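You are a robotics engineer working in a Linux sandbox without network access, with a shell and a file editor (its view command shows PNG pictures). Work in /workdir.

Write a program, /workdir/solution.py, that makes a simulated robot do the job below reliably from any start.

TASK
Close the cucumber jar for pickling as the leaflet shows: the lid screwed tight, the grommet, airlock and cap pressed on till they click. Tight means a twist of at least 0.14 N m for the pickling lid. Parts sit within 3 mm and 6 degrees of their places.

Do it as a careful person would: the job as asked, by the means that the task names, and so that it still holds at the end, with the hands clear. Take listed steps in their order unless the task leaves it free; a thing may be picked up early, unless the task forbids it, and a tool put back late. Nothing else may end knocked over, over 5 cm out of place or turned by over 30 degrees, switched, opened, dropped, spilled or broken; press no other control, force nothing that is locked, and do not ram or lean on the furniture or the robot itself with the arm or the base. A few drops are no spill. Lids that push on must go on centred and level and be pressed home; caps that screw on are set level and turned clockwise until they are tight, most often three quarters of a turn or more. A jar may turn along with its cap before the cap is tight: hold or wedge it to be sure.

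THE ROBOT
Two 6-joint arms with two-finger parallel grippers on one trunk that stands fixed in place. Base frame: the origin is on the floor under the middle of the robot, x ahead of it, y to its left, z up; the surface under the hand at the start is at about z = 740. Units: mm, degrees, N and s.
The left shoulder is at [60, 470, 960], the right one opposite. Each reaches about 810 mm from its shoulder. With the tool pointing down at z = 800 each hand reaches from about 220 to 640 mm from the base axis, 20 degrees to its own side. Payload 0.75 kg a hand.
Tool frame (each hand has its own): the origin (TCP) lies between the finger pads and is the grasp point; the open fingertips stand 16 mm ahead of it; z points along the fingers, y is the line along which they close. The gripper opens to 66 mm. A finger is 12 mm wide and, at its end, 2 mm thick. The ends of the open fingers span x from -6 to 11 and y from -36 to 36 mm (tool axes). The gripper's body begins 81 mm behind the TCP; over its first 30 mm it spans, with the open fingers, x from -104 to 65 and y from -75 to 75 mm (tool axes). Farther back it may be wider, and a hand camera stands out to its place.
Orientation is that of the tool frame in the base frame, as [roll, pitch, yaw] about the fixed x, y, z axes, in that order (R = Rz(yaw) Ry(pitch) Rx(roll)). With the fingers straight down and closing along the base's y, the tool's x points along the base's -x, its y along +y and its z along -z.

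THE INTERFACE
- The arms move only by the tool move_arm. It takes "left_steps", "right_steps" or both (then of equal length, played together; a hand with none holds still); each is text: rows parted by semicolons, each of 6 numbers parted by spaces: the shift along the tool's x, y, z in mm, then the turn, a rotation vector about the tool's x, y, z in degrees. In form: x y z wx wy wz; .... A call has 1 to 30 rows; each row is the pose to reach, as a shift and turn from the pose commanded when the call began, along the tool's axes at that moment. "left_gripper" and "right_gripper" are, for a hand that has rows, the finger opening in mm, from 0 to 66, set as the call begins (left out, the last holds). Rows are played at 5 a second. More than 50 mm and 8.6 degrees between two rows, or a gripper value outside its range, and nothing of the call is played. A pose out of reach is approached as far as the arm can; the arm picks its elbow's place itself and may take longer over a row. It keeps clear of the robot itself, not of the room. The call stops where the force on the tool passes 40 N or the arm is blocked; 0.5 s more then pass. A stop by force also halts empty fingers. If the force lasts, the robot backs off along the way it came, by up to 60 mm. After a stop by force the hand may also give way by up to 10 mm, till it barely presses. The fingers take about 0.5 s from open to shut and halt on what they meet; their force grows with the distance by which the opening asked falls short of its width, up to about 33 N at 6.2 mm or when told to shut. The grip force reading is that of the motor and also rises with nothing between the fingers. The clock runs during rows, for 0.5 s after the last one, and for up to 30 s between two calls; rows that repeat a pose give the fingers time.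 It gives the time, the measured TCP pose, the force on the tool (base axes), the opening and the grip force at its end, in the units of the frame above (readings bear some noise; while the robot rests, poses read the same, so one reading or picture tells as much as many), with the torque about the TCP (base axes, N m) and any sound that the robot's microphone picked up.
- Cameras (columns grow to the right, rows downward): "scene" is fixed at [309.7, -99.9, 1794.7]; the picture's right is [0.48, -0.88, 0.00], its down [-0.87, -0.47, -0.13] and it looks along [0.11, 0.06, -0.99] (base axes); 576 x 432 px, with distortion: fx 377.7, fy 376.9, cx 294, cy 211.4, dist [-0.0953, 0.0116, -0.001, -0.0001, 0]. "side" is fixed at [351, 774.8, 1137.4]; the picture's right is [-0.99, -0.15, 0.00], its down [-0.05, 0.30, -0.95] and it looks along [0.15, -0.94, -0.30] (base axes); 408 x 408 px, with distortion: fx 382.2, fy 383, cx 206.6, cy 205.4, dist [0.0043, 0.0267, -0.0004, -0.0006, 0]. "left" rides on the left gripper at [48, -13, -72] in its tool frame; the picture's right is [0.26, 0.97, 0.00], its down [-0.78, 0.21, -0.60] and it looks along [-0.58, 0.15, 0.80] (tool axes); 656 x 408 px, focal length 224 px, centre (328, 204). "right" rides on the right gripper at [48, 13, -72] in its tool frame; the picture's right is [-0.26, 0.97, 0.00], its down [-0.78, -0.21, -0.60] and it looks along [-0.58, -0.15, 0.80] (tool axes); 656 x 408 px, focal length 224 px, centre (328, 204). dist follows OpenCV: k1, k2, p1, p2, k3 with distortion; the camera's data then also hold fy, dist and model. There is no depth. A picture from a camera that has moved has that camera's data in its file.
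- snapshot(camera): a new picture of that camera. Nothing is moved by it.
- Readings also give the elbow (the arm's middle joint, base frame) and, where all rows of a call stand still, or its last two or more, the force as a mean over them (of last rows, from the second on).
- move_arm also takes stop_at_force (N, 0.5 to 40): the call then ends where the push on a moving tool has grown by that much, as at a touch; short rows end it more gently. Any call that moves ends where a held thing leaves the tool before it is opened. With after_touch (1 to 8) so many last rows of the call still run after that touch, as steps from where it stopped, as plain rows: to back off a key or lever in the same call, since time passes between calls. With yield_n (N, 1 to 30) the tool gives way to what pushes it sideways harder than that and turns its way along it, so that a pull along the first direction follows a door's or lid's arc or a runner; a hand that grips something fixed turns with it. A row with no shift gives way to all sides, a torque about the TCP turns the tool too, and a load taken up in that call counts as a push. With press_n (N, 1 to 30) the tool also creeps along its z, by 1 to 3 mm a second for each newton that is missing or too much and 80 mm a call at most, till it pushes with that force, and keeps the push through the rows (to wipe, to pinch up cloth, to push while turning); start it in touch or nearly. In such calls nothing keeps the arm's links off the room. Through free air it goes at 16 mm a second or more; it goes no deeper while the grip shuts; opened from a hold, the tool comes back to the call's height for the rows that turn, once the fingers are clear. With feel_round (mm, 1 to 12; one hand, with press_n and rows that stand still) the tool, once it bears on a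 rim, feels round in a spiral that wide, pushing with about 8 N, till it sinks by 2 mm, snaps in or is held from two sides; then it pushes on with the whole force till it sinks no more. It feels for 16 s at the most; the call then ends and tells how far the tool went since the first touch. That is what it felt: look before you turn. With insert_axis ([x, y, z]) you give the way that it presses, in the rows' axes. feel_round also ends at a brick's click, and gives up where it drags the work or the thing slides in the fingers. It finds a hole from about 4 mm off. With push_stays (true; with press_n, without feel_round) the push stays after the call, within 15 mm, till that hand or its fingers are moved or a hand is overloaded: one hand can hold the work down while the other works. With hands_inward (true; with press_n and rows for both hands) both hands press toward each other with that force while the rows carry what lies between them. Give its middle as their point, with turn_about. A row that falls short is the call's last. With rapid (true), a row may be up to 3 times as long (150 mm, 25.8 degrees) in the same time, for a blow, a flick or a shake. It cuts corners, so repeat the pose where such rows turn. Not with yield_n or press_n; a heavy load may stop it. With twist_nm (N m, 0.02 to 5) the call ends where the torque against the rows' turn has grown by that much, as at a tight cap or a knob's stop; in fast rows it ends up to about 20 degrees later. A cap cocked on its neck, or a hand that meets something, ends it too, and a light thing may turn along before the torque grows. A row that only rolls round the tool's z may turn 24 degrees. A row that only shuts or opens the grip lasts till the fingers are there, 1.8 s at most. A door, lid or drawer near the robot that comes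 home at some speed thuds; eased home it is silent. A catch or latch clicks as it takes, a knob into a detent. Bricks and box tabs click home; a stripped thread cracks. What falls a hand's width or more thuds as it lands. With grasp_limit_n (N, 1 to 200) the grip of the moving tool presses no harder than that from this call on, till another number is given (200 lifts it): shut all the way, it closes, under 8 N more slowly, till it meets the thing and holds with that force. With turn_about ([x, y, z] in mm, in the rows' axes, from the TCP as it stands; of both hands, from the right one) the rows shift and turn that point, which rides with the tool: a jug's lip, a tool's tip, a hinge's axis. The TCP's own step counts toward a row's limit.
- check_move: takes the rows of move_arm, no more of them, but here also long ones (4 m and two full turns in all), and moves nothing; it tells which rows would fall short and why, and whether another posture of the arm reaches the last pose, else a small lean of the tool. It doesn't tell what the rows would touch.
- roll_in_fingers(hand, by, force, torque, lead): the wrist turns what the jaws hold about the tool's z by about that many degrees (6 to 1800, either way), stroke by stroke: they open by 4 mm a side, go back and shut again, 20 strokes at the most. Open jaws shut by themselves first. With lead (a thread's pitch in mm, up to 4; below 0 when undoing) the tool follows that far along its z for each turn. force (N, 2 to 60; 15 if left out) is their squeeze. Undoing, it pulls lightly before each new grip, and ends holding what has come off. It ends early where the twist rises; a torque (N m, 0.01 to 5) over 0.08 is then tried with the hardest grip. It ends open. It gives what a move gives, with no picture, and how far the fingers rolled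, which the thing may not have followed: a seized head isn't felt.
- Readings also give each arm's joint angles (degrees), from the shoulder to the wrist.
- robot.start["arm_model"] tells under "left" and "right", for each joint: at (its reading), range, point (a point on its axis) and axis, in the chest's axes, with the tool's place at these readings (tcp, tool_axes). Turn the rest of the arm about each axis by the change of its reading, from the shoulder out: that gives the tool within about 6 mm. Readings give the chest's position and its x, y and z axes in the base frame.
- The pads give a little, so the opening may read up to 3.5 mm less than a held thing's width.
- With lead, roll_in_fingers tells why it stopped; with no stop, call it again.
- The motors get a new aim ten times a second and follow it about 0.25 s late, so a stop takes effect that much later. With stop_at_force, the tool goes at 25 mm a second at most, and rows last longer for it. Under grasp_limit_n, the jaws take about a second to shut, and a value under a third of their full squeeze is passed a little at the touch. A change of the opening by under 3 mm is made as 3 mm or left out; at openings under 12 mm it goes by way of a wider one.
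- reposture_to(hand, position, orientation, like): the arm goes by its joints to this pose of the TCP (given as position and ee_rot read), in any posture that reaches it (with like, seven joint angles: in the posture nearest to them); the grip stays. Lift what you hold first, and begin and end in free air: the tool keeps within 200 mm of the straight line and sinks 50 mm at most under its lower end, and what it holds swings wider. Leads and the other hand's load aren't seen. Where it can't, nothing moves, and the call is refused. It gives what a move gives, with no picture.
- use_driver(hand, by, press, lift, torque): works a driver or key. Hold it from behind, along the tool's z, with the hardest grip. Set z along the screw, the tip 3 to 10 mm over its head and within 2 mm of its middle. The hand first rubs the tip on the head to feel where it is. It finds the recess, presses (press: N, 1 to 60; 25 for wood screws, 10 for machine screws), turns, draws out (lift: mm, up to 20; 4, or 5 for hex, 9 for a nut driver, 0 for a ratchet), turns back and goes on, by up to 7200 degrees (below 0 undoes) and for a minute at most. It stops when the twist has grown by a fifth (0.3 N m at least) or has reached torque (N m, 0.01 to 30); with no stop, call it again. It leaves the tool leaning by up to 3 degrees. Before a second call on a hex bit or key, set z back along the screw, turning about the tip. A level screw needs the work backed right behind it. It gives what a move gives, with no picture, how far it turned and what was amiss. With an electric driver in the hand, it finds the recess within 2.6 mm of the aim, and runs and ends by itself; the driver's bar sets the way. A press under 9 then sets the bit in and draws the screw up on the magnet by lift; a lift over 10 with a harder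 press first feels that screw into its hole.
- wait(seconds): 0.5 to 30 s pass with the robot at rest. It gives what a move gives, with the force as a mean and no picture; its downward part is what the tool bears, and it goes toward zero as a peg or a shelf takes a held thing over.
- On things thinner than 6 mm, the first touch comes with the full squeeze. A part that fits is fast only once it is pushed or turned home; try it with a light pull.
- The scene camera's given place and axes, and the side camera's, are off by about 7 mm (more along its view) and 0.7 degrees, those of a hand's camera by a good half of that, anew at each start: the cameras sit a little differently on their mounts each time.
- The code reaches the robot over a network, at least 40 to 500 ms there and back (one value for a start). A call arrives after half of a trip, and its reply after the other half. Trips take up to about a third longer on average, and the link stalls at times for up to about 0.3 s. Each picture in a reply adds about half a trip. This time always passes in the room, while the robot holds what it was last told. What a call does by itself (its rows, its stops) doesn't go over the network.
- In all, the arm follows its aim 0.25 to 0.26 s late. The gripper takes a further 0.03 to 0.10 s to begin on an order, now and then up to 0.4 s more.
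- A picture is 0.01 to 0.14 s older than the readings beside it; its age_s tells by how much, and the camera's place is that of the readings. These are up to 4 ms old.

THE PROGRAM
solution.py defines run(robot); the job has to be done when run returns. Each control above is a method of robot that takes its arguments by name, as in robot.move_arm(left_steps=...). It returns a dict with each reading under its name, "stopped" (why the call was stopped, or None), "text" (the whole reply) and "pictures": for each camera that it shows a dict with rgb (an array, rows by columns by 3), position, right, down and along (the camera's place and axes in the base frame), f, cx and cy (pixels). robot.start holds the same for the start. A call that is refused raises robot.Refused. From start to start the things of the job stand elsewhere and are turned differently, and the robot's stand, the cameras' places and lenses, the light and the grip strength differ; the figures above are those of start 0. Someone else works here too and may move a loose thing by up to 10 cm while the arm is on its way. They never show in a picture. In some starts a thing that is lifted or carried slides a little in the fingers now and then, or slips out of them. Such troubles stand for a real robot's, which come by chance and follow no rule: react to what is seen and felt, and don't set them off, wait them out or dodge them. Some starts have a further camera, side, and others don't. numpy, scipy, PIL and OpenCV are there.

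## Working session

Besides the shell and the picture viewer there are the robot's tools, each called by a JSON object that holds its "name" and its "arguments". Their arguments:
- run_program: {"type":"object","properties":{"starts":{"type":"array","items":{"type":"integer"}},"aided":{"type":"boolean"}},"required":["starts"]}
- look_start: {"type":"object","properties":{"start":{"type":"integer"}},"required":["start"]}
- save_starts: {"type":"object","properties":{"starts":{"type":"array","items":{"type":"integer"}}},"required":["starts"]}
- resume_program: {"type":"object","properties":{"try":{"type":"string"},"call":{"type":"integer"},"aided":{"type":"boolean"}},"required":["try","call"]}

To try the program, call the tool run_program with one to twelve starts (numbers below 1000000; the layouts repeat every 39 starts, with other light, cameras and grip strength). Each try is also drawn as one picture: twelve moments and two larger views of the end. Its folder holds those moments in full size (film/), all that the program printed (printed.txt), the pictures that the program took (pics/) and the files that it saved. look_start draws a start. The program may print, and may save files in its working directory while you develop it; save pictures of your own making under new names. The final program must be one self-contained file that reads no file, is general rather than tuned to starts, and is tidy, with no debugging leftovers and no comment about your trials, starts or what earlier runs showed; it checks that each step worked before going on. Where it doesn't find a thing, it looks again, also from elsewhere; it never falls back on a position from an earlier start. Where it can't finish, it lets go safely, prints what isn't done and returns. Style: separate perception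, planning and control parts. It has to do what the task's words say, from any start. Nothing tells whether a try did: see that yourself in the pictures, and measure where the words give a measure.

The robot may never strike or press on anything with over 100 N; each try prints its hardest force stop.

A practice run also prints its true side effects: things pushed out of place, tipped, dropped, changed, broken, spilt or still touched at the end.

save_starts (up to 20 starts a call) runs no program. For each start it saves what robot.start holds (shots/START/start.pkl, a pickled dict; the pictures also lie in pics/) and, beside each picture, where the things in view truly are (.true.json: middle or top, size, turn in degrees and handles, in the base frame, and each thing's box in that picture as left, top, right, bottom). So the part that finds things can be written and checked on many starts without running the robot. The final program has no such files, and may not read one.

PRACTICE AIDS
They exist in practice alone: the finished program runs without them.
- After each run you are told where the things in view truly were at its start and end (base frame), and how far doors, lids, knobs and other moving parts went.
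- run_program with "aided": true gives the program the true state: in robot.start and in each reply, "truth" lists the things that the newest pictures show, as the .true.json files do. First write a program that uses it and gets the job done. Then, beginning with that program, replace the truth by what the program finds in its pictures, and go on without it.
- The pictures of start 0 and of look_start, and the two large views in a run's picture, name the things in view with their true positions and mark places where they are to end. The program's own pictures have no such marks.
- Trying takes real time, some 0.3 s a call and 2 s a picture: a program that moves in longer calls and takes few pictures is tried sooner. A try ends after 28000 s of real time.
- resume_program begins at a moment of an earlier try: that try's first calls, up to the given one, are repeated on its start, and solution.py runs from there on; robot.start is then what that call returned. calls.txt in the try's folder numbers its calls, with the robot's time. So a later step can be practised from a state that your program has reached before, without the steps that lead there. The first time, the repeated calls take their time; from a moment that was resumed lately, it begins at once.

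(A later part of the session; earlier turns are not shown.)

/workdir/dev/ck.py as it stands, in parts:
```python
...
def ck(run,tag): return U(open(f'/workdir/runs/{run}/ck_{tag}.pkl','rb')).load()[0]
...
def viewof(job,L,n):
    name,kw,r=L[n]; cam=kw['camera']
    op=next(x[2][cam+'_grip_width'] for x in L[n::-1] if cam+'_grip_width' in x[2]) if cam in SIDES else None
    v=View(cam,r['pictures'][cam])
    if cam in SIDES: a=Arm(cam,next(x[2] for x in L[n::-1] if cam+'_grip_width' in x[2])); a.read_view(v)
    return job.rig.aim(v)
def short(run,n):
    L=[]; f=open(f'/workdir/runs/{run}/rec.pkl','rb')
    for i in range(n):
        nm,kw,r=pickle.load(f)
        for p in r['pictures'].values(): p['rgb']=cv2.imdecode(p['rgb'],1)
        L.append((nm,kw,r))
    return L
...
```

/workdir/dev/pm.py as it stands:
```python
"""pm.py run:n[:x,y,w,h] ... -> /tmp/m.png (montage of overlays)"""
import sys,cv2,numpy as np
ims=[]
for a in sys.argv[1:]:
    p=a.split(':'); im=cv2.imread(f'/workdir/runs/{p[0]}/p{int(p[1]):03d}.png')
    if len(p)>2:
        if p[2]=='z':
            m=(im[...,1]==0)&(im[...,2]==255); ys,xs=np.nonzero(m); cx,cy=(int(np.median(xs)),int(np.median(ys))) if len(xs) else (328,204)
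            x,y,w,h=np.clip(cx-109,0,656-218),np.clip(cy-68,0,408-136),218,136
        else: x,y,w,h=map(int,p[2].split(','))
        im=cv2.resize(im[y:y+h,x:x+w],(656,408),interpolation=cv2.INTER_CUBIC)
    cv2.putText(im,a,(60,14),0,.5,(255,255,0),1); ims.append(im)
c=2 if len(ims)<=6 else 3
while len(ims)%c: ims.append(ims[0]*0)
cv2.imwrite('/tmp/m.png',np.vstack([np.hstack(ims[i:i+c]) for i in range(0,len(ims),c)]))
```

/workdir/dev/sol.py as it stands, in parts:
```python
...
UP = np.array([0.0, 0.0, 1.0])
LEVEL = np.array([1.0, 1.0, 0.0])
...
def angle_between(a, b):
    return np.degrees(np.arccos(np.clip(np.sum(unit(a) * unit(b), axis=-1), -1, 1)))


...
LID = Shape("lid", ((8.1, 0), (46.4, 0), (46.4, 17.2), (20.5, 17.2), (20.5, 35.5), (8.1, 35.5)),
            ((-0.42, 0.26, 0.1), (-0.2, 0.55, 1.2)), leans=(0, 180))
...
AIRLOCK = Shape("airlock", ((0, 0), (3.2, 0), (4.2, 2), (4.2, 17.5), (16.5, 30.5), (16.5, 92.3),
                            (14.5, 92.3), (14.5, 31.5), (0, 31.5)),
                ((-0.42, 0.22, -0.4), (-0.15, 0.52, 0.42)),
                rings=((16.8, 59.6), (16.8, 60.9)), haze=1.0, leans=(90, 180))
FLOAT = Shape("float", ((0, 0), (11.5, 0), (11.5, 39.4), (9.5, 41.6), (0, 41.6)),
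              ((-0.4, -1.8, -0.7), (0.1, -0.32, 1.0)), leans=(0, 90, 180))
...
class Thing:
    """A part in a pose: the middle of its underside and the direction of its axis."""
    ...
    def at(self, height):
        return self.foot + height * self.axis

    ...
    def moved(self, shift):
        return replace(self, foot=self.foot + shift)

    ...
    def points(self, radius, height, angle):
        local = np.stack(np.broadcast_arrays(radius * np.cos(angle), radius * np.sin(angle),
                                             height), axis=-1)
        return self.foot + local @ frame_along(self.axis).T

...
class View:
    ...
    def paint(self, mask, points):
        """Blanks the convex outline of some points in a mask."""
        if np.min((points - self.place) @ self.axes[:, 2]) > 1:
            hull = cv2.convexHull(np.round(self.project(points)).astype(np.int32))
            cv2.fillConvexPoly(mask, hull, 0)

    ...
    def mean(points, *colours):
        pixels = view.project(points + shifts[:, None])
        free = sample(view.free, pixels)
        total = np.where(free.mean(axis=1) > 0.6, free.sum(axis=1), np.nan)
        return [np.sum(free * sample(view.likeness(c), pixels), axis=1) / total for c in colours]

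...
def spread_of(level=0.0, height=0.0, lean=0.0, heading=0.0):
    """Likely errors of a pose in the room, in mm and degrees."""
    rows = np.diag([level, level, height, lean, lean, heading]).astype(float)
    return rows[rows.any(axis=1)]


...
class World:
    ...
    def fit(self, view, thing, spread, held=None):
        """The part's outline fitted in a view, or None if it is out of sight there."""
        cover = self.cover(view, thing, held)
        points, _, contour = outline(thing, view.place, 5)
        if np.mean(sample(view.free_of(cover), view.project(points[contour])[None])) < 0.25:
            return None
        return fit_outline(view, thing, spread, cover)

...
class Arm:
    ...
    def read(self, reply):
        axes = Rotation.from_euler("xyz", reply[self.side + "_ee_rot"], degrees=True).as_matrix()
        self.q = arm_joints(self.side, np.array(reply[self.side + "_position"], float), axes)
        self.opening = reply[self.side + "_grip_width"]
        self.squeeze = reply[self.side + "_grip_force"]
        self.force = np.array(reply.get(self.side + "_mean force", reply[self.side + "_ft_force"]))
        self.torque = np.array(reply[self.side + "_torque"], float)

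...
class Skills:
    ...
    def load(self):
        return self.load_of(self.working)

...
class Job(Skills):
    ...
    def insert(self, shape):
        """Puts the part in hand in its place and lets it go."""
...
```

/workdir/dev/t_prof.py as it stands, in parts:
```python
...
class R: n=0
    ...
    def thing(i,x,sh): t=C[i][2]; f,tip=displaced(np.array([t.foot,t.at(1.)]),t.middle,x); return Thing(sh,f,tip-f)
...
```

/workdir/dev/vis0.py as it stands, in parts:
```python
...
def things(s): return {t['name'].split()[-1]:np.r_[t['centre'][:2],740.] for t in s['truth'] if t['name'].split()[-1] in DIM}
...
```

```bash
cd /workdir && cat > dev/t_tr.py <<'E'
"""t_tr.py run..: each trouble with the fits before it, and what the worker moved."""
import sys,glob,pickle,numpy as np
for run in sorted(sum((glob.glob(f'/workdir/runs/{p}*') for p in sys.argv[1:]),[])):
    log=open(run+'/log.txt').read().splitlines(); tr=[i for i,l in enumerate(log) if 'TROUBLE' in l or 'CRASH' in l]
    if not tr: continue
    print('==',run[14:])
    f=open(run+'/rec.pkl','rb'); T={}; n=0; J=[]
    while True:
        try: _,kw,r=pickle.load(f)
        except Exception: break
        for t in r.get('truth') or []:
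            c=np.array(t['centre']); o=T.get(t['name'])
            if o is not None and abs(c[2]-o[2])<2 and c[2]<830 and np.linalg.norm(c-o)>15 and abs(c[2]-T[t['name']+'0'])<1.5: J.append('%d %s moved %.0f'%(n,t['name'].split()[-1],np.linalg.norm(c-o)))
            T[t['name']]=c; T.setdefault(t['name']+'0',c[2])
        n+=1
    print('   worker?',J)
    for i in tr:
        if ' fit ' in log[i-1]: print('     ',' '.join(log[i-1].split()[2:])[:90])
        print('  ',' '.join(log[i].split()[:1]+log[i].split()[3:])[:90])
E
python3 dev/t_tr.py 036
```

```text
== 036_start1071
   worker? ['21 press moved 61', '93 pinwheel moved 80', '185 pinwheel moved 80', '185 pinwheel moved 80', '186 pinwheel moved 80', '186 pinwheel moved 80', '234 pinwheel moved 80', '234 pinwheel moved 80', '235 pinwheel moved 80', '235 pinwheel moved 80', '236 pinwheel moved 80', '236 pinwheel moved 80', '237 pinwheel moved 80', '237 pinwheel moved 80', '238 pinwheel moved 80', '238 pinwheel moved 80', '239 pinwheel moved 80', '239 pinwheel moved 80', '240 pinwheel moved 80', '240 pinwheel moved 80', '241 pinwheel moved 80', '241 pinwheel moved 80', '242 pinwheel moved 80', '242 pinwheel moved 80', '243 pinwheel moved 80', '243 pinwheel moved 80', '244 pinwheel moved 80', '244 pinwheel moved 80', '245 pinwheel moved 80', '245 pinwheel moved 80', '246 pinwheel moved 80', '246 pinwheel moved 80', '247 pinwheel moved 80', '247 pinwheel moved 80', '248 pinwheel moved 80', '248 pinwheel moved 80', '249 pinwheel moved 80', '249 pinwheel moved 80', '250 pinwheel moved 80', '250 pinwheel moved 80', '251 pinwheel moved 80', '251 pinwheel moved 80', '252 pinwheel moved 80', '252 pinwheel moved 80', '253 pinwheel moved 80', '253 pinwheel moved 80']
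      fit p22 press 0.11/1.00/0.12 d [ 0.6 9.8 -0.1] 0.0 deg foot [338.2 278.7 739.9] BAD
   22 the press is not where it was
== 036_start47
   worker? ['10 pinwheel moved 80', '11 pinwheel moved 80', '12 pinwheel moved 80', '12 pinwheel moved 80', '16 pinwheel moved 160', '16 pinwheel moved 78', '17 pinwheel moved 112', '17 pinwheel moved 80', '17 pinwheel moved 160', '17 pinwheel moved 112', '17 pinwheel moved 80', '18 pinwheel moved 112', '18 pinwheel moved 80', '18 pinwheel moved 160', '18 pinwheel moved 112', '18 pinwheel moved 80', '19 pinwheel moved 112', '19 pinwheel moved 80', '19 pinwheel moved 160', '19 pinwheel moved 112', '19 pinwheel moved 80', '20 pinwheel moved 112', '20 pinwheel moved 80', '20 pinwheel moved 160', '20 pinwheel moved 112', '20 pinwheel moved 80', '21 pinwheel moved 112', '21 pinwheel moved 80', '21 pinwheel moved 160', '21 pinwheel moved 112', '21 pinwheel moved 80', '22 pinwheel moved 112', '22 pinwheel moved 80', '22 pinwheel moved 160', '22 pinwheel moved 112', '22 pinwheel moved 80', '23 pinwheel moved 112', '23 pinwheel moved 80', '23 pinwheel moved 160', '23 pinwheel moved 112', '23 pinwheel moved 80', '24 pinwheel moved 112', '24 pinwheel moved 80', '24 pinwheel moved 160', '24 pinwheel moved 112', '24 pinwheel moved 80', '25 pinwheel moved 112', '25 pinwheel moved 80', '25 pinwheel moved 160', '25 pinwheel moved 112', '25 pinwheel moved 80', '26 pinwheel moved 112', '26 pinwheel moved 80', '26 pinwheel moved 160', '26 pinwheel moved 112', '26 pinwheel moved 80', '27 pinwheel moved 112', '27 pinwheel moved 80', '27 pinwheel moved 160', '27 pinwheel moved 112', '27 pinwheel moved 80', '28 pinwheel moved 112', '28 pinwheel moved 80', '28 pinwheel moved 160', '28 pinwheel moved 112', '28 pinwheel moved 80', '29 pinwheel moved 112', '29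 pinwheel moved 80', '29 pinwheel moved 160', '29 pinwheel moved 112', '29 pinwheel moved 80', '30 pinwheel moved 112', '30 pinwheel moved 80', '30 pinwheel moved 160', '30 pinwheel moved 112', '30 pinwheel moved 80', '31 pinwheel moved 112', '31 pinwheel moved 80', '31 pinwheel moved 160', '31 pinwheel moved 112', '31 pinwheel moved 80', '32 pinwheel moved 112', '32 pinwheel moved 80', '32 pinwheel moved 160', '32 pinwheel moved 112', '32 pinwheel moved 80', '33 pinwheel moved 112', '33 pinwheel moved 80', '33 pinwheel moved 160', '33 pinwheel moved 112', '33 pinwheel moved 80', '34 pinwheel moved 112', '34 pinwheel moved 80', '34 pinwheel moved 160', '34 pinwheel moved 112', '34 pinwheel moved 80', '35 pinwheel moved 112', '35 pinwheel moved 80', '35 pinwheel moved 160', '35 pinwheel moved 112', '35 pinwheel moved 80', '36 pinwheel moved 112', '36 pinwheel moved 80', '36 pinwheel moved 160', '36 pinwheel moved 112', '36 pinwheel moved 80', '37 pinwheel moved 112', '37 pinwheel moved 80', '37 pinwheel moved 160', '37 pinwheel moved 112', '37 pinwheel moved 80', '38 pinwheel moved 112', '38 pinwheel moved 80', '38 pinwheel moved 160', '38 pinwheel moved 112', '38 pinwheel moved 80', '39 pinwheel moved 112', '39 pinwheel moved 80', '39 pinwheel moved 160', '39 pinwheel moved 112', '39 pinwheel moved 80', '40 pinwheel moved 112', '40 pinwheel moved 80', '40 pinwheel moved 160', '40 pinwheel moved 112', '40 pinwheel moved 80', '41 pinwheel moved 112', '41 pinwheel moved 80', '41 pinwheel moved 160', '41 pinwheel moved 112', '41 pinwheel moved 80', '42 pinwheel moved 112', '42 pinwheel moved 80', '42 pinwheel moved 160', '42 pinwheel moved 112', '42 pinwheel moved 80', '43 pinwheel moved 112', '43 pinwheel moved 80', '43 pinwheel moved 160', '43 pinwheel moved 112', '43 pinwheel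 moved 80', '44 pinwheel moved 112', '44 pinwheel moved 80', '44 pinwheel moved 160', '44 pinwheel moved 112', '44 pinwheel moved 80', '45 pinwheel moved 112', '45 pinwheel moved 80', '45 pinwheel moved 160', '45 pinwheel moved 112', '45 pinwheel moved 80', '46 pinwheel moved 112', '46 pinwheel moved 80', '46 pinwheel moved 160', '46 pinwheel moved 112', '46 pinwheel moved 80', '47 pinwheel moved 112', '47 pinwheel moved 80', '47 pinwheel moved 160', '47 pinwheel moved 112', '47 pinwheel moved 80', '48 pinwheel moved 112', '48 pinwheel moved 80', '48 pinwheel moved 160', '48 pinwheel moved 112', '48 pinwheel moved 80', '49 pinwheel moved 112', '49 pinwheel moved 80', '49 pinwheel moved 160', '49 pinwheel moved 112', '49 pinwheel moved 80', '50 pinwheel moved 112', '50 pinwheel moved 80', '50 pinwheel moved 160', '50 pinwheel moved 112', '50 pinwheel moved 80', '51 pinwheel moved 112', '51 pinwheel moved 80', '51 pinwheel moved 160', '51 pinwheel moved 112', '51 pinwheel moved 80', '52 pinwheel moved 112', '52 pinwheel moved 80', '52 pinwheel moved 160', '52 pinwheel moved 112', '52 pinwheel moved 80', '53 pinwheel moved 112', '53 pinwheel moved 80', '53 pinwheel moved 160', '53 pinwheel moved 112', '53 pinwheel moved 80', '54 pinwheel moved 112', '54 pinwheel moved 80', '54 pinwheel moved 160', '54 pinwheel moved 112', '54 pinwheel moved 80', '55 pinwheel moved 112', '55 pinwheel moved 80', '55 pinwheel moved 160', '55 pinwheel moved 112', '55 pinwheel moved 80', '56 pinwheel moved 112', '56 pinwheel moved 80', '56 pinwheel moved 160', '56 pinwheel moved 112', '56 pinwheel moved 80', '57 pinwheel moved 112', '57 pinwheel moved 80', '57 pinwheel moved 160', '57 pinwheel moved 112', '57 pinwheel moved 80', '58 pinwheel moved 112', '58 pinwheel moved 80', '58 pinwheel moved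 160', '58 pinwheel moved 112', '58 pinwheel moved 80', '59 pinwheel moved 112', '59 pinwheel moved 80', '59 pinwheel moved 160', '59 pinwheel moved 112', '59 pinwheel moved 80', '60 pinwheel moved 112', '60 pinwheel moved 80', '60 pinwheel moved 160', '60 pinwheel moved 112', '60 pinwheel moved 80', '61 pinwheel moved 112', '61 pinwheel moved 80', '61 pinwheel moved 160', '61 pinwheel moved 112', '61 pinwheel moved 80', '62 pinwheel moved 112', '62 pinwheel moved 80', '62 pinwheel moved 160', '62 pinwheel moved 112', '62 pinwheel moved 80', '63 pinwheel moved 112', '63 pinwheel moved 80', '63 pinwheel moved 160', '63 pinwheel moved 112', '63 pinwheel moved 80', '64 pinwheel moved 112', '64 pinwheel moved 80', '64 pinwheel moved 160', '64 pinwheel moved 112', '64 pinwheel moved 80', '65 pinwheel moved 112', '65 pinwheel moved 80', '65 pinwheel moved 160', '65 pinwheel moved 112', '65 pinwheel moved 80', '66 pinwheel moved 112', '66 pinwheel moved 80', '66 pinwheel moved 160', '66 pinwheel moved 112', '66 pinwheel moved 80', '67 pinwheel moved 112', '67 pinwheel moved 80', '67 pinwheel moved 160', '67 pinwheel moved 112', '67 pinwheel moved 80', '68 pinwheel moved 112', '68 pinwheel moved 80', '68 pinwheel moved 160', '68 pinwheel moved 112', '68 pinwheel moved 80', '69 pinwheel moved 112', '69 pinwheel moved 80', '69 pinwheel moved 160', '69 pinwheel moved 112', '69 pinwheel moved 80', '70 pinwheel moved 112', '70 pinwheel moved 80', '70 pinwheel moved 160', '70 pinwheel moved 112', '70 pinwheel moved 80', '71 pinwheel moved 112', '71 pinwheel moved 80', '71 pinwheel moved 160', '71 pinwheel moved 112', '71 pinwheel moved 80', '72 pinwheel moved 112', '72 pinwheel moved 80', '72 pinwheel moved 160', '72 pinwheel moved 112', '72 pinwheel moved 80', '73 pinwheel moved 112',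 '73 pinwheel moved 80', '73 pinwheel moved 160', '73 pinwheel moved 112', '73 pinwheel moved 80', '74 pinwheel moved 112', '74 pinwheel moved 80', '74 pinwheel moved 160', '74 pinwheel moved 112', '74 pinwheel moved 80', '75 pinwheel moved 112', '75 pinwheel moved 80', '75 pinwheel moved 160', '75 pinwheel moved 112', '75 pinwheel moved 80', '76 pinwheel moved 112', '76 pinwheel moved 80', '76 pinwheel moved 160', '76 pinwheel moved 112', '76 pinwheel moved 80', '77 pinwheel moved 112', '77 pinwheel moved 80', '77 pinwheel moved 160', '77 pinwheel moved 112', '77 pinwheel moved 80', '78 pinwheel moved 112', '78 pinwheel moved 80', '78 pinwheel moved 160', '78 pinwheel moved 112', '78 pinwheel moved 80', '79 pinwheel moved 112', '79 pinwheel moved 80', '79 pinwheel moved 160', '79 pinwheel moved 112', '79 pinwheel moved 80', '80 pinwheel moved 112', '80 pinwheel moved 80', '80 pinwheel moved 160', '80 pinwheel moved 112', '80 pinwheel moved 80', '81 pinwheel moved 112', '81 pinwheel moved 80', '81 pinwheel moved 160', '81 pinwheel moved 112', '81 pinwheel moved 80', '82 pinwheel moved 112', '82 pinwheel moved 80', '82 pinwheel moved 160', '82 pinwheel moved 112', '82 pinwheel moved 80', '83 pinwheel moved 112', '83 pinwheel moved 80', '83 pinwheel moved 160', '83 pinwheel moved 112', '83 pinwheel moved 80', '84 pinwheel moved 112', '84 pinwheel moved 80', '84 pinwheel moved 160', '84 pinwheel moved 112', '84 pinwheel moved 80', '85 pinwheel moved 112', '85 pinwheel moved 80', '85 pinwheel moved 160', '85 pinwheel moved 112', '85 pinwheel moved 80', '86 pinwheel moved 112', '86 pinwheel moved 80', '86 pinwheel moved 160', '86 pinwheel moved 112', '86 pinwheel moved 80', '87 pinwheel moved 112', '87 pinwheel moved 80', '87 pinwheel moved 160', '87 pinwheel moved 112', '87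 pinwheel moved 80', '88 pinwheel moved 112', '88 pinwheel moved 80', '88 pinwheel moved 160', '88 pinwheel moved 112', '88 pinwheel moved 80', '89 pinwheel moved 112', '89 pinwheel moved 80', '89 pinwheel moved 160', '89 pinwheel moved 112', '89 pinwheel moved 80', '90 pinwheel moved 112', '90 pinwheel moved 80', '90 pinwheel moved 160', '90 pinwheel moved 112', '90 pinwheel moved 80', '91 pinwheel moved 112', '91 pinwheel moved 80', '91 pinwheel moved 160', '91 pinwheel moved 112', '91 pinwheel moved 80', '92 pinwheel moved 112', '92 pinwheel moved 80', '92 pinwheel moved 160', '92 pinwheel moved 112', '92 pinwheel moved 80', '93 pinwheel moved 112', '93 pinwheel moved 80', '93 pinwheel moved 160', '93 pinwheel moved 112', '93 pinwheel moved 80', '94 pinwheel moved 112', '94 pinwheel moved 80', '94 pinwheel moved 160', '94 pinwheel moved 112', '94 pinwheel moved 80', '95 pinwheel moved 112', '95 pinwheel moved 80', '95 pinwheel moved 160', '95 pinwheel moved 112', '95 pinwheel moved 80', '96 pinwheel moved 112', '96 pinwheel moved 80', '96 pinwheel moved 160', '96 pinwheel moved 112', '96 pinwheel moved 80', '97 pinwheel moved 112', '97 pinwheel moved 80', '97 pinwheel moved 160', '97 pinwheel moved 112', '97 pinwheel moved 80', '98 pinwheel moved 112', '98 pinwheel moved 80', '98 pinwheel moved 160', '98 pinwheel moved 112', '98 pinwheel moved 80', '99 pinwheel moved 112', '99 pinwheel moved 80', '99 pinwheel moved 160', '99 pinwheel moved 112', '99 pinwheel moved 80', '100 pinwheel moved 112', '100 pinwheel moved 80', '100 pinwheel moved 160', '100 pinwheel moved 112', '100 pinwheel moved 80', '101 lid moved 24', '102 lid moved 40', '103 lid moved 19', '128 pinwheel moved 112', '128 pinwheel moved 80', '128 pinwheel moved 160', '128 pinwheel moved 112', '128 pinwheel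 moved 80', '129 pinwheel moved 112', '129 pinwheel moved 80', '129 pinwheel moved 160', '129 pinwheel moved 112', '129 pinwheel moved 80', '130 pinwheel moved 112', '130 pinwheel moved 80', '130 pinwheel moved 160', '130 pinwheel moved 112', '130 pinwheel moved 80', '131 pinwheel moved 112', '131 pinwheel moved 80', '131 pinwheel moved 160', '131 pinwheel moved 112', '131 pinwheel moved 80', '132 pinwheel moved 112', '132 pinwheel moved 80', '132 pinwheel moved 160', '132 pinwheel moved 112', '132 pinwheel moved 80', '133 pinwheel moved 112', '133 pinwheel moved 80', '133 pinwheel moved 160', '133 pinwheel moved 112', '133 pinwheel moved 80', '134 pinwheel moved 112', '134 pinwheel moved 80', '134 pinwheel moved 160', '134 pinwheel moved 112', '134 pinwheel moved 80', '135 pinwheel moved 112', '135 pinwheel moved 80', '135 pinwheel moved 160', '135 pinwheel moved 112', '135 pinwheel moved 80', '136 pinwheel moved 112', '136 pinwheel moved 80', '136 pinwheel moved 160', '136 pinwheel moved 112', '136 pinwheel moved 80', '137 pinwheel moved 112', '137 pinwheel moved 80', '137 pinwheel moved 160', '137 pinwheel moved 112', '137 pinwheel moved 80', '138 pinwheel moved 112', '138 pinwheel moved 80', '138 pinwheel moved 160', '138 pinwheel moved 112', '138 pinwheel moved 80', '139 pinwheel moved 112', '139 pinwheel moved 80', '139 pinwheel moved 160', '139 pinwheel moved 112', '139 pinwheel moved 80', '140 pinwheel moved 112', '140 pinwheel moved 80', '140 pinwheel moved 160', '140 pinwheel moved 112', '140 pinwheel moved 80', '141 pinwheel moved 112', '141 pinwheel moved 80', '141 pinwheel moved 160', '141 pinwheel moved 112', '141 pinwheel moved 80', '142 pinwheel moved 112', '142 pinwheel moved 80', '142 pinwheel moved 160', '142 pinwheel moved 112', '142 pinwheel moved 80',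 '143 pinwheel moved 112', '143 pinwheel moved 80', '143 pinwheel moved 160', '143 pinwheel moved 112', '143 pinwheel moved 80', '144 pinwheel moved 112', '144 pinwheel moved 80', '144 pinwheel moved 160', '144 pinwheel moved 112', '144 pinwheel moved 80', '145 pinwheel moved 112', '145 pinwheel moved 80', '145 pinwheel moved 160', '145 pinwheel moved 112', '145 pinwheel moved 80', '146 pinwheel moved 112', '146 pinwheel moved 80', '146 pinwheel moved 160', '146 pinwheel moved 112', '146 pinwheel moved 80', '147 pinwheel moved 112', '147 pinwheel moved 80', '147 pinwheel moved 160', '147 pinwheel moved 112', '147 pinwheel moved 80', '148 pinwheel moved 112', '148 pinwheel moved 80', '148 pinwheel moved 160', '148 pinwheel moved 112', '148 pinwheel moved 80', '149 pinwheel moved 112', '149 pinwheel moved 80', '149 pinwheel moved 160', '149 pinwheel moved 112', '149 pinwheel moved 80', '150 pinwheel moved 112', '150 pinwheel moved 80', '150 pinwheel moved 160', '150 pinwheel moved 112', '150 pinwheel moved 80', '151 pinwheel moved 112', '151 pinwheel moved 80', '151 pinwheel moved 160', '151 pinwheel moved 112', '151 pinwheel moved 80', '152 pinwheel moved 112', '152 pinwheel moved 80', '152 pin...
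< truncated lines 5-16 >
...pinwheel moved 160', '156 pinwheel moved 80', '156 pinwheel moved 80', '157 pinwheel moved 160', '157 pinwheel moved 80', '157 pinwheel moved 80', '158 pinwheel moved 160', '158 pinwheel moved 80', '158 pinwheel moved 80', '159 pinwheel moved 160', '159 pinwheel moved 80', '159 pinwheel moved 80', '160 pinwheel moved 160', '160 pinwheel moved 80', '160 pinwheel moved 80', '161 pinwheel moved 160', '161 pinwheel moved 80', '161 pinwheel moved 80', '162 pinwheel moved 160', '162 pinwheel moved 80', '162 pinwheel moved 80', '163 pinwheel moved 160', '163 pinwheel moved 80', '163 pinwheel moved 80', '164 pinwheel moved 160', '164 pinwheel moved 80', '164 pinwheel moved 80', '165 pinwheel moved 160', '165 pinwheel moved 80', '165 pinwheel moved 80', '166 pinwheel moved 160', '166 pinwheel moved 80', '166 pinwheel moved 80', '167 pinwheel moved 160', '167 pinwheel moved 80', '167 pinwheel moved 80', '168 pinwheel moved 160', '168 pinwheel moved 80', '168 pinwheel moved 80', '169 pinwheel moved 160', '169 pinwheel moved 80', '169 pinwheel moved 80', '170 pinwheel moved 160', '170 pinwheel moved 80', '170 pinwheel moved 80', '171 pinwheel moved 160', '171 pinwheel moved 80', '171 pinwheel moved 80', '172 pinwheel moved 160', '172 pinwheel moved 80', '172 pinwheel moved 80', '173 pinwheel moved 160', '173 pinwheel moved 80', '173 pinwheel moved 80', '174 pinwheel moved 160', '174 pinwheel moved 80', '174 pinwheel moved 80', '175 pinwheel moved 160', '175 pinwheel moved 80', '175 pinwheel moved 80', '176 pinwheel moved 160', '176 pinwheel moved 80', '176 pinwheel moved 80', '177 pinwheel moved 160', '177 pinwheel moved 80', '177 pinwheel moved 80', '178 pinwheel moved 160', '178 pinwheel moved 80', '178 pinwheel moved 80', '179 pinwheel moved 160', '179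 pinwheel moved 80', '179 pinwheel moved 80', '180 pinwheel moved 160', '180 pinwheel moved 80', '180 pinwheel moved 80', '181 pinwheel moved 160', '181 pinwheel moved 80', '181 pinwheel moved 80', '182 pinwheel moved 160', '182 pinwheel moved 80', '182 pinwheel moved 80', '183 pinwheel moved 160', '183 pinwheel moved 80', '183 pinwheel moved 80', '184 pinwheel moved 160', '184 pinwheel moved 80', '184 pinwheel moved 80', '185 pinwheel moved 160', '185 pinwheel moved 80', '185 pinwheel moved 80', '186 pinwheel moved 160', '186 pinwheel moved 80', '186 pinwheel moved 80', '187 pinwheel moved 160', '187 pinwheel moved 80', '187 pinwheel moved 80', '188 pinwheel moved 160', '188 pinwheel moved 80', '188 pinwheel moved 80', '189 pinwheel moved 160', '189 pinwheel moved 80', '189 pinwheel moved 80', '190 pinwheel moved 160', '190 pinwheel moved 80', '190 pinwheel moved 80', '191 pinwheel moved 160', '191 pinwheel moved 80', '191 pinwheel moved 80', '192 pinwheel moved 160', '192 pinwheel moved 80', '192 pinwheel moved 80', '193 pinwheel moved 160', '193 pinwheel moved 80', '193 pinwheel moved 80', '194 pinwheel moved 160', '194 pinwheel moved 80', '194 pinwheel moved 80', '195 pinwheel moved 160', '195 pinwheel moved 80', '195 pinwheel moved 80', '196 pinwheel moved 160', '196 pinwheel moved 80', '196 pinwheel moved 80', '197 pinwheel moved 160', '197 pinwheel moved 80', '197 pinwheel moved 80', '198 pinwheel moved 160', '198 pinwheel moved 80', '198 pinwheel moved 80', '199 pinwheel moved 160', '199 pinwheel moved 80', '199 pinwheel moved 80', '200 pinwheel moved 160', '200 pinwheel moved 80', '200 pinwheel moved 80', '201 pinwheel moved 160', '201 pinwheel moved 80', '201 pinwheel moved 80', '202 pinwheel moved 160', '202 pinwheel moved 80', '202 pinwheel moved 80', '203 pinwheel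 moved 160', '203 pinwheel moved 80', '203 pinwheel moved 80', '204 pinwheel moved 160', '204 pinwheel moved 80', '204 pinwheel moved 80', '205 pinwheel moved 160', '205 pinwheel moved 80', '205 pinwheel moved 80', '206 pinwheel moved 160', '206 pinwheel moved 80', '206 pinwheel moved 80', '207 pinwheel moved 160', '207 pinwheel moved 80', '207 pinwheel moved 80', '208 pinwheel moved 160', '208 pinwheel moved 80', '208 pinwheel moved 80', '209 pinwheel moved 160', '209 pinwheel moved 80', '209 pinwheel moved 80', '210 pinwheel moved 160', '210 pinwheel moved 80', '210 pinwheel moved 80', '211 pinwheel moved 160', '211 pinwheel moved 80', '211 pinwheel moved 80', '212 pinwheel moved 160', '212 pinwheel moved 80', '212 pinwheel moved 80', '213 pinwheel moved 160', '213 pinwheel moved 80', '213 pinwheel moved 80', '214 pinwheel moved 160', '214 pinwheel moved 80', '214 pinwheel moved 80', '215 pinwheel moved 160', '215 pinwheel moved 80', '215 pinwheel moved 80', '216 pinwheel moved 160', '216 pinwheel moved 80', '216 pinwheel moved 80', '217 pinwheel moved 160', '217 pinwheel moved 80', '217 pinwheel moved 80', '218 pinwheel moved 160', '218 pinwheel moved 80', '218 pinwheel moved 80', '219 pinwheel moved 160', '219 pinwheel moved 80', '219 pinwheel moved 80', '220 pinwheel moved 160', '220 pinwheel moved 80', '220 pinwheel moved 80', '221 pinwheel moved 160', '221 pinwheel moved 80', '221 pinwheel moved 80', '222 pinwheel moved 160', '222 pinwheel moved 80', '222 pinwheel moved 80', '223 pinwheel moved 160', '223 pinwheel moved 80', '223 pinwheel moved 80', '224 pinwheel moved 160', '224 pinwheel moved 80', '224 pinwheel moved 80', '225 pinwheel moved 160', '225 pinwheel moved 80', '225 pinwheel moved 80', '226 pinwheel moved 160', '226 pinwheel moved 80', '226 pinwheel moved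 80', '227 pinwheel moved 160', '227 pinwheel moved 80', '227 pinwheel moved 80', '228 pinwheel moved 160', '228 pinwheel moved 80', '228 pinwheel moved 80', '229 pinwheel moved 160', '229 pinwheel moved 80', '229 pinwheel moved 80', '230 pinwheel moved 160', '230 pinwheel moved 80', '230 pinwheel moved 80', '231 pinwheel moved 160', '231 pinwheel moved 80', '231 pinwheel moved 80', '232 pinwheel moved 160', '232 pinwheel moved 80', '232 pinwheel moved 80', '233 pinwheel moved 160', '233 pinwheel moved 80', '233 pinwheel moved 80', '234 pinwheel moved 160', '234 pinwheel moved 80', '234 pinwheel moved 80', '235 pinwheel moved 160', '235 pinwheel moved 80', '235 pinwheel moved 80', '236 pinwheel moved 160', '236 pinwheel moved 80', '236 pinwheel moved 80', '237 pinwheel moved 160', '237 pinwheel moved 80', '237 pinwheel moved 80', '238 pinwheel moved 160', '238 pinwheel moved 80', '238 pinwheel moved 80', '239 pinwheel moved 160', '239 pinwheel moved 80', '239 pinwheel moved 80', '240 pinwheel moved 160', '240 pinwheel moved 80', '240 pinwheel moved 80', '241 pinwheel moved 160', '241 pinwheel moved 80', '241 pinwheel moved 80', '242 pinwheel moved 160', '242 pinwheel moved 80', '242 pinwheel moved 80', '243 pinwheel moved 160', '243 pinwheel moved 80', '243 pinwheel moved 80', '244 pinwheel moved 160', '244 pinwheel moved 80', '244 pinwheel moved 80', '245 pinwheel moved 160', '245 pinwheel moved 80', '245 pinwheel moved 80', '246 pinwheel moved 160', '246 pinwheel moved 80', '246 pinwheel moved 80', '247 pinwheel moved 160', '247 pinwheel moved 80', '247 pinwheel moved 80', '248 pinwheel moved 160', '248 pinwheel moved 80', '248 pinwheel moved 80', '249 pinwheel moved 160', '249 pinwheel moved 80', '249 pinwheel moved 80', '250 pinwheel moved 160', '250 pinwheel moved 80',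 '250 pinwheel moved 80', '251 pinwheel moved 160', '251 pinwheel moved 80', '251 pinwheel moved 80', '252 pinwheel moved 160', '252 pinwheel moved 80', '252 pinwheel moved 80', '253 pinwheel moved 160', '253 pinwheel moved 80', '253 pinwheel moved 80', '254 pinwheel moved 160', '254 pinwheel moved 80', '254 pinwheel moved 80', '255 pinwheel moved 160', '255 pinwheel moved 80', '255 pinwheel moved 80', '256 pinwheel moved 160', '256 pinwheel moved 80', '256 pinwheel moved 80', '257 pinwheel moved 160', '257 pinwheel moved 80', '257 pinwheel moved 80', '258 pinwheel moved 160', '258 pinwheel moved 80', '258 pinwheel moved 80', '259 pinwheel moved 160', '259 pinwheel moved 80', '259 pinwheel moved 80', '260 pinwheel moved 160', '260 pinwheel moved 80', '260 pinwheel moved 80', '261 pinwheel moved 160', '261 pinwheel moved 80', '261 pinwheel moved 80', '262 pinwheel moved 160', '262 pinwheel moved 80', '262 pinwheel moved 80', '263 pinwheel moved 160', '263 pinwheel moved 80', '263 pinwheel moved 80', '264 pinwheel moved 160', '264 pinwheel moved 80', '264 pinwheel moved 80', '265 pinwheel moved 160', '265 pinwheel moved 80', '265 pinwheel moved 80', '266 pinwheel moved 160', '266 pinwheel moved 80', '266 pinwheel moved 80', '267 pinwheel moved 160', '267 pinwheel moved 80', '267 pinwheel moved 80', '268 pinwheel moved 160', '268 pinwheel moved 80', '268 pinwheel moved 80', '269 pinwheel moved 160', '269 pinwheel moved 80', '269 pinwheel moved 80', '270 pinwheel moved 160', '270 pinwheel moved 80', '270 pinwheel moved 80', '271 pinwheel moved 160', '271 pinwheel moved 80', '271 pinwheel moved 80', '272 pinwheel moved 160', '272 pinwheel moved 80', '272 pinwheel moved 80', '273 pinwheel moved 160', '273 pinwheel moved 80', '273 pinwheel moved 80', '274 pinwheel moved 160', '274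 pinwheel moved 80', '274 pinwheel moved 80', '275 pinwheel moved 160', '275 pinwheel moved 80', '275 pinwheel moved 80', '276 pinwheel moved 160', '276 pinwheel moved 80', '276 pinwheel moved 80', '277 pinwheel moved 160', '277 pinwheel moved 80', '277 pinwheel moved 80', '278 pinwheel moved 160', '278 pinwheel moved 80', '278 pinwheel moved 80', '279 pinwheel moved 160', '279 pinwheel moved 80', '279 pinwheel moved 80', '280 pinwheel moved 160', '280 pinwheel moved 80', '280 pinwheel moved 80', '281 pinwheel moved 160', '281 pinwheel moved 80', '281 pinwheel moved 80', '282 pinwheel moved 160', '282 pinwheel moved 80', '282 pinwheel moved 80', '283 pinwheel moved 160', '283 pinwheel moved 80', '283 pinwheel moved 80', '284 pinwheel moved 160', '284 pinwheel moved 80', '284 pinwheel moved 80', '285 pinwheel moved 160', '285 pinwheel moved 80', '285 pinwheel moved 80', '286 pinwheel moved 160', '286 pinwheel moved 80', '286 pinwheel moved 80', '287 pinwheel moved 160', '287 pinwheel moved 80', '287 pinwheel moved 80', '288 pinwheel moved 160', '288 pinwheel moved 80', '288 pinwheel moved 80', '289 pinwheel moved 160', '289 pinwheel moved 80', '289 pinwheel moved 80', '290 pinwheel moved 160', '290 pinwheel moved 80', '290 pinwheel moved 80', '291 pinwheel moved 160', '291 pinwheel moved 80', '291 pinwheel moved 80', '292 pinwheel moved 160', '292 pinwheel moved 80', '292 pinwheel moved 80', '293 pinwheel moved 160', '293 pinwheel moved 80', '293 pinwheel moved 80', '294 pinwheel moved 160', '294 pinwheel moved 80', '294 pinwheel moved 80', '295 pinwheel moved 160', '295 pinwheel moved 80', '295 pinwheel moved 80', '296 pinwheel moved 160', '296 pinwheel moved 80', '296 pinwheel moved 80', '297 pinwheel moved 160', '297 pinwheel moved 80', '297 pinwheel moved 80', '298 pinwheel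 moved 160', '298 pinwheel moved 80', '298 pinwheel moved 80', '299 pinwheel moved 160', '299 pinwheel moved 80', '299 pinwheel moved 80', '300 pinwheel moved 160', '300 pinwheel moved 80', '300 pinwheel moved 80', '301 pinwheel moved 160', '301 pinwheel moved 80', '301 pinwheel moved 80', '302 pinwheel moved 160', '302 pinwheel moved 80', '302 pinwheel moved 80', '303 pinwheel moved 160', '303 pinwheel moved 80', '303 pinwheel moved 80', '304 pinwheel moved 160', '304 pinwheel moved 80', '304 pinwheel moved 80', '305 pinwheel moved 160', '305 pinwheel moved 80', '305 pinwheel moved 80', '306 pinwheel moved 160', '306 pinwheel moved 80', '306 pinwheel moved 80', '307 pinwheel moved 160', '307 pinwheel moved 80', '307 pinwheel moved 80', '308 pinwheel moved 160', '308 pinwheel moved 80', '308 pinwheel moved 80', '309 pinwheel moved 160', '309 pinwheel moved 80', '309 pinwheel moved 80', '310 pinwheel moved 160', '310 pinwheel moved 80', '310 pinwheel moved 80', '311 pinwheel moved 160', '311 pinwheel moved 80', '311 pinwheel moved 80', '312 pinwheel moved 160', '312 pinwheel moved 80', '312 pinwheel moved 80', '313 pinwheel moved 160', '313 pinwheel moved 80', '313 pinwheel moved 80', '314 pinwheel moved 160', '314 pinwheel moved 80', '314 pinwheel moved 80', '315 pinwheel moved 160', '315 pinwheel moved 80', '315 pinwheel moved 80', '316 pinwheel moved 160', '316 pinwheel moved 80', '316 pinwheel moved 80', '317 pinwheel moved 160', '317 pinwheel moved 80', '317 pinwheel moved 80', '318 pinwheel moved 160', '318 pinwheel moved 80', '318 pinwheel moved 80', '319 pinwheel moved 160', '319 pinwheel moved 80', '319 pinwheel moved 80', '320 pinwheel moved 160', '320 pinwheel moved 80', '320 pinwheel moved 80', '321 pinwheel moved 160', '321 pinwheel moved 80', '321 pinwheel moved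 80', '322 pinwheel moved 160', '322 pinwheel moved 80', '322 pinwheel moved 80', '323 pinwheel moved 160', '323 pinwheel moved 80', '323 pinwheel moved 80', '324 pinwheel moved 160', '324 pinwheel moved 80', '324 pinwheel moved 80', '325 pinwheel moved 160', '325 pinwheel moved 80', '325 pinwheel moved 80', '326 pinwheel moved 160', '326 pinwheel moved 80', '326 pinwheel moved 80', '327 pinwheel moved 160', '327 pinwheel moved 80', '327 pinwheel moved 80', '328 pinwheel moved 160', '328 pinwheel moved 80', '328 pinwheel moved 80', '329 pinwheel moved 160', '329 pinwheel moved 80', '329 pinwheel moved 80', '330 pinwheel moved 160', '330 pinwheel moved 80', '330 pinwheel moved 80', '331 pinwheel moved 160', '331 pinwheel moved 80', '331 pinwheel moved 80', '332 pinwheel moved 160', '332 pinwheel moved 80', '332 pinwheel moved 80', '333 pinwheel moved 160', '333 pinwheel moved 80', '333 pinwheel moved 80', '334 pinwheel moved 160', '334 pinwheel moved 80', '334 pinwheel moved 80', '335 pinwheel moved 160', '335 pinwheel moved 80', '335 pinwheel moved 80', '336 pinwheel moved 160', '336 pinwheel moved 80', '336 pinwheel moved 80', '337 pinwheel moved 160', '337 pinwheel moved 80', '337 pinwheel moved 80', '338 pinwheel moved 160', '338 pinwheel moved 80', '338 pinwheel moved 80', '339 pinwheel moved 160', '339 pinwheel moved 80', '339 pinwheel moved 80', '340 pinwheel moved 160', '340 pinwheel moved 80', '340 pinwheel moved 80', '341 pinwheel moved 160', '341 pinwheel moved 80', '341 pinwheel moved 80', '342 pinwheel moved 160', '342 pinwheel moved 80', '342 pinwheel moved 80', '343 pinwheel moved 160', '343 pinwheel moved 80', '343 pinwheel moved 80', '344 pinwheel moved 160', '344 pinwheel moved 80', '344 pinwheel moved 80', '345 pinwheel moved 160', '345 pinwheel moved 80',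 '345 pinwheel moved 80', '346 pinwheel moved 160', '346 pinwheel moved 80', '346 pinwheel moved 80', '347 pinwheel moved 160', '347 pinwheel moved 80', '347 pinwheel moved 80', '348 pinwheel moved 160', '348 pinwheel moved 80', '348 pinwheel moved 80', '349 pinwheel moved 160', '349 pinwheel moved 80', '349 pinwheel moved 80']
      fit p22 press 0.22/1.00/0.00 d [ 2.1 -13.3 1.6] 0.0 deg foot [424.3 65.3 741.6] BAD
   22 the press is not where it was
      fit p293 float 0.52/1.00/0.87 d [-0.3 -0.5 1.6] 0.0 deg foot [389.5 -47.9 951.6] BAD
   293 the float does not show in its place
```

```bash
cd /workdir && sed -i "s/            c=np.array(t\['centre'\]); o=T.get(t\['name'\])/            if not any(k in t['name'] for k in ('jar','pick','airlock','grommet')): continue\n            c=np.array(t['centre']); o=T.get(t['name'])/; s/print('   worker?',J)/print('   worker?',J[:4])/" dev/t_tr.py && python3 dev/t_tr.py 036 | cut -c1-130 | head -30; python3 dev/pm.py 036_start51:293:z 036_start1071:$(grep "fit.* float " runs/036_start1071/log.txt | tail -1 | awk '{print $1}'):z
```

```text
== 036_start1071
   worker? ['21 press moved 61']
      fit p22 press 0.11/1.00/0.12 d [ 0.6 9.8 -0.1] 0.0 deg foot [338.2 278.7 739.9] BAD
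   22 the press is not where it was
== 036_start47
   worker? ['101 lid moved 24', '102 lid moved 40', '103 lid moved 19']
      fit p102 lid 0.22/0.95/0.62 d [12.8 0.5 -0.4] 0.0 deg foot [457.9 149. 739.6] BAD
   102 the lid is not where it was
   195 the arm did not get there: stopped in row 8 (right hand): the held thing left the tool
   197 the grommet has slipped out of the fingers
== 036_start49
   worker? []
   80 the arm did not get there: stopped in row 6 (right hand): the held thing left the tool;
   82 the weight has slipped out of the fingers
== 036_start51
   worker? ['21 press moved 64', '22 press moved 24']
      fit p22 press 0.22/1.00/0.00 d [ 2.1 -13.3 1.6] 0.0 deg foot [424.3 65.3 741.6] BAD
   22 the press is not where it was
      fit p293 float 0.52/1.00/0.87 d [-0.3 -0.5 1.6] 0.0 deg foot [389.5 -47.9 951.6] BAD
   293 the float does not show in its place
```

View /tmp/m.png

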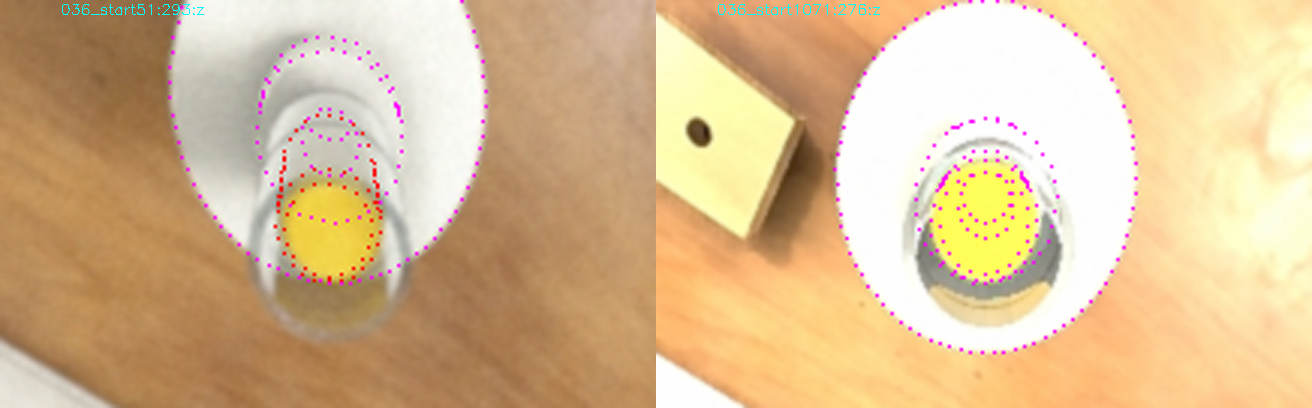

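```bash
cd /workdir && cat > /tmp/t3.py <<'E'
import sys,glob; sys.path.insert(0,'/workdir/dev')
from ck import *
from copy import copy
E0=[];E1=[]
for run in sorted(glob.glob('/workdir/runs/029*')+glob.glob('/workdir/runs/03[06]*')):
    run=run[14:]
    try: job=ck(run,'cap')
    except Exception: continue
    log=open(f'/workdir/runs/{run}/log.txt').read().splitlines(); b=[i for i,l in enumerate(log) if 'CHECKPOINT cap' in l][0]
    a=[i for i,l in enumerate(log[:b]) if 'LEAVE' in l][-1]
    ns=sorted({int(l.split()[3][1:]) for l in log[a:b] if ' fit ' in l and ' float ' in l})
    L=short(run,max(ns)+1); w=job.world; T={}
    for x in L:
        for t in x[2].get('truth') or []: T[t['name']]=t
    tr=(np.array(T['airlock float']['centre'])-T['airlock']['centre'])[:2]
    for n in ns:
        v=viewof(job,L,n); f=w.fit(v,w.things[LID],spread_of(2,.7))
        lid=f.thing if f and f.good else w.things[LID]
        guess=Thing(FLOAT,lid.foot*LEVEL+w.things[FLOAT].foot[2]*UP); al=Thing(AIRLOCK,lid.foot*LEVEL+w.things[AIRLOCK].foot[2]*UP)
        f0=w.fit(v,guess,spread_of(2,2))
        u=copy(v); o=np.ones_like(v.free); v.paint(o,al.points(17.5,92.3,np.arange(0,6.28,.2))); u.free=v.free*(1-o)
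        f1=w.fit(u,guess,spread_of(2,2))
        s=lambda f:'none' if not f else '%.2f/%.2f/%.2f %s %s'%(f.support,f.visible,f.colour,(f.thing.foot-guess.foot).round(1),'' if f.good else 'BAD')
        print(run[4:],n,'slant %.0f'%angle_between(v.place-al.at(92),UP),tr,s(f0).ljust(36),s(f1))
        if f0 and f1: E0.append((f0.thing.foot-guess.foot)[:2]-tr); E1.append((f1.thing.foot-guess.foot)[:2]-tr)
print(np.sqrt(np.mean(np.square(E0))),np.sqrt(np.mean(np.square(E1))))
E
python3 /tmp/t3.py 2>&1 | cut -c1-130 | tail -32
```

```text
start29 375 slant 30 [ 0. -2.] 0.66/1.00/0.75 [ 0.2 -1.1 -0.2]      1.00/0.28/0.96 [ 0.7 -0.5 -1.5] 
start32 312 slant 27 [-1. -1.] 0.74/0.77/0.88 [1.1 0.5 2. ]         0.91/0.45/0.88 [1.1 0.4 2. ] 
start33 261 slant 7 [1. 1.] 0.98/1.00/1.00 [ 0.4  0.4 -0.5]      0.98/1.00/1.00 [ 0.4  0.4 -0.5] 
start34 276 slant 9 [1. 0.] 0.95/1.00/1.00 [0.5 0.5 0.3]         0.95/1.00/1.00 [0.5 0.5 0.3] 
start35 323 slant 19 [0. 0.] 0.66/1.00/0.89 [-0.1  0.   0.4]      0.85/0.61/0.88 [-0.2 -0.1  0.5] 
start36 261 slant 15 [0. 0.] 0.69/1.00/0.32 [0.3 2.2 2.1]         0.82/0.87/0.32 [0.2 2.  2.6] 
start37 352 slant 26 [-1. -1.] 0.66/1.00/0.96 [-0.7 -0.9  0.9]      1.00/0.32/1.00 [-0.5 -0.5  0.2] 
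start38 288 slant 10 [0. 1.] 0.86/1.00/1.00 [ 0.   0.4 -0.4]      0.93/0.93/1.00 [ 0.1  0.4 -0.6] 
start39 311 slant 4 [0. 0.] 0.89/1.00/1.00 [-0.9 -0.   3.3]      0.89/1.00/1.00 [-0.9 -0.   3.3] 
start40 342 slant 6 [0. 0.] 0.90/1.00/1.00 [0.4 0.5 1.5]         0.90/1.00/1.00 [0.4 0.5 1.5] 
start41 290 slant 29 [-1. -1.] 0.74/0.90/0.88 [ 1.8  0.4 -2.1]      0.92/0.38/1.00 [ 1.8  0.4 -2.1] 
start42 351 slant 36 [-1.  0.] 0.78/0.87/0.76 [-0.2  0.2  0.4]      0.87/0.25/0.98 [ 0.3  0.8 -0.5] 
start43 257 slant 11 [ 0. -1.] 0.76/1.00/1.00 [ 0.2 -0.7  0.3]      0.77/0.87/1.00 [ 0.2 -0.8  0.4] 
start45 314 slant 12 [-1. -1.] 0.97/0.77/1.00 [-0.8 -0.3  0.1]      0.99/0.76/1.00 [-0.8 -0.3 -0. ] 
start46 312 slant 31 [-2. -1.] 0.96/0.50/0.78 [ 0.9 -0.2 -2.1]      1.00/0.28/0.86 [ 1.3 -0.  -2.7] 
start1016 329 slant 30 [-1. -2.] 0.78/1.00/0.85 [ 1.3 -0.6  0.2]      1.00/0.36/0.96 [ 1.9 -0.2 -0.9] 
start1071 276 slant 9 [-2. -2.] 0.87/1.00/1.00 [-2.1 -2.  -0.3]      0.91/0.95/1.00 [-2.1 -2.  -0.4] 
start44 259 slant 23 [1. 0.] 0.65/1.00/0.90 [-0.4 -0.   2.7]      0.91/0.44/0.90 [ 0.1 -0.7  3. ] 
start47 322 slant 6 [-1. -2.] 0.93/1.00/0.96 [-1.4 -0.8  2.4]      0.93/1.00/0.96 [-1.4 -0.8  2.4] 
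start48 280 slant 7 [0. 0.] 0.99/1.00/1.00 [ 0.8 -0.1  1.1]      0.99/1.00/1.00 [ 0.8 -0.1  1.1] 
start49 373 slant 40 [1. 0.] 0.89/0.59/0.63 [ 1.6  0.  -0.8]      none
start50 249 slant 14 [ 2. -1.] 0.61/1.00/0.88 [ 2.  -1.9  2.9]      0.89/0.93/1.00 [ 1.6 -1.6 -0.9] 
start51 293 slant 22 [0. 0.] 0.56/1.00/0.89 [ 1.1  1.3 -0.3]      0.72/0.48/0.88 [0.4 0.9 0.8] 
start51 302 slant 24 [0. 0.] 0.71/0.90/0.85 [ 1.5  1.8 -0.6]      0.93/0.40/0.97 [ 1.1  1.5 -0.2] 
1.1051399049829733 1.1527420045197567
```

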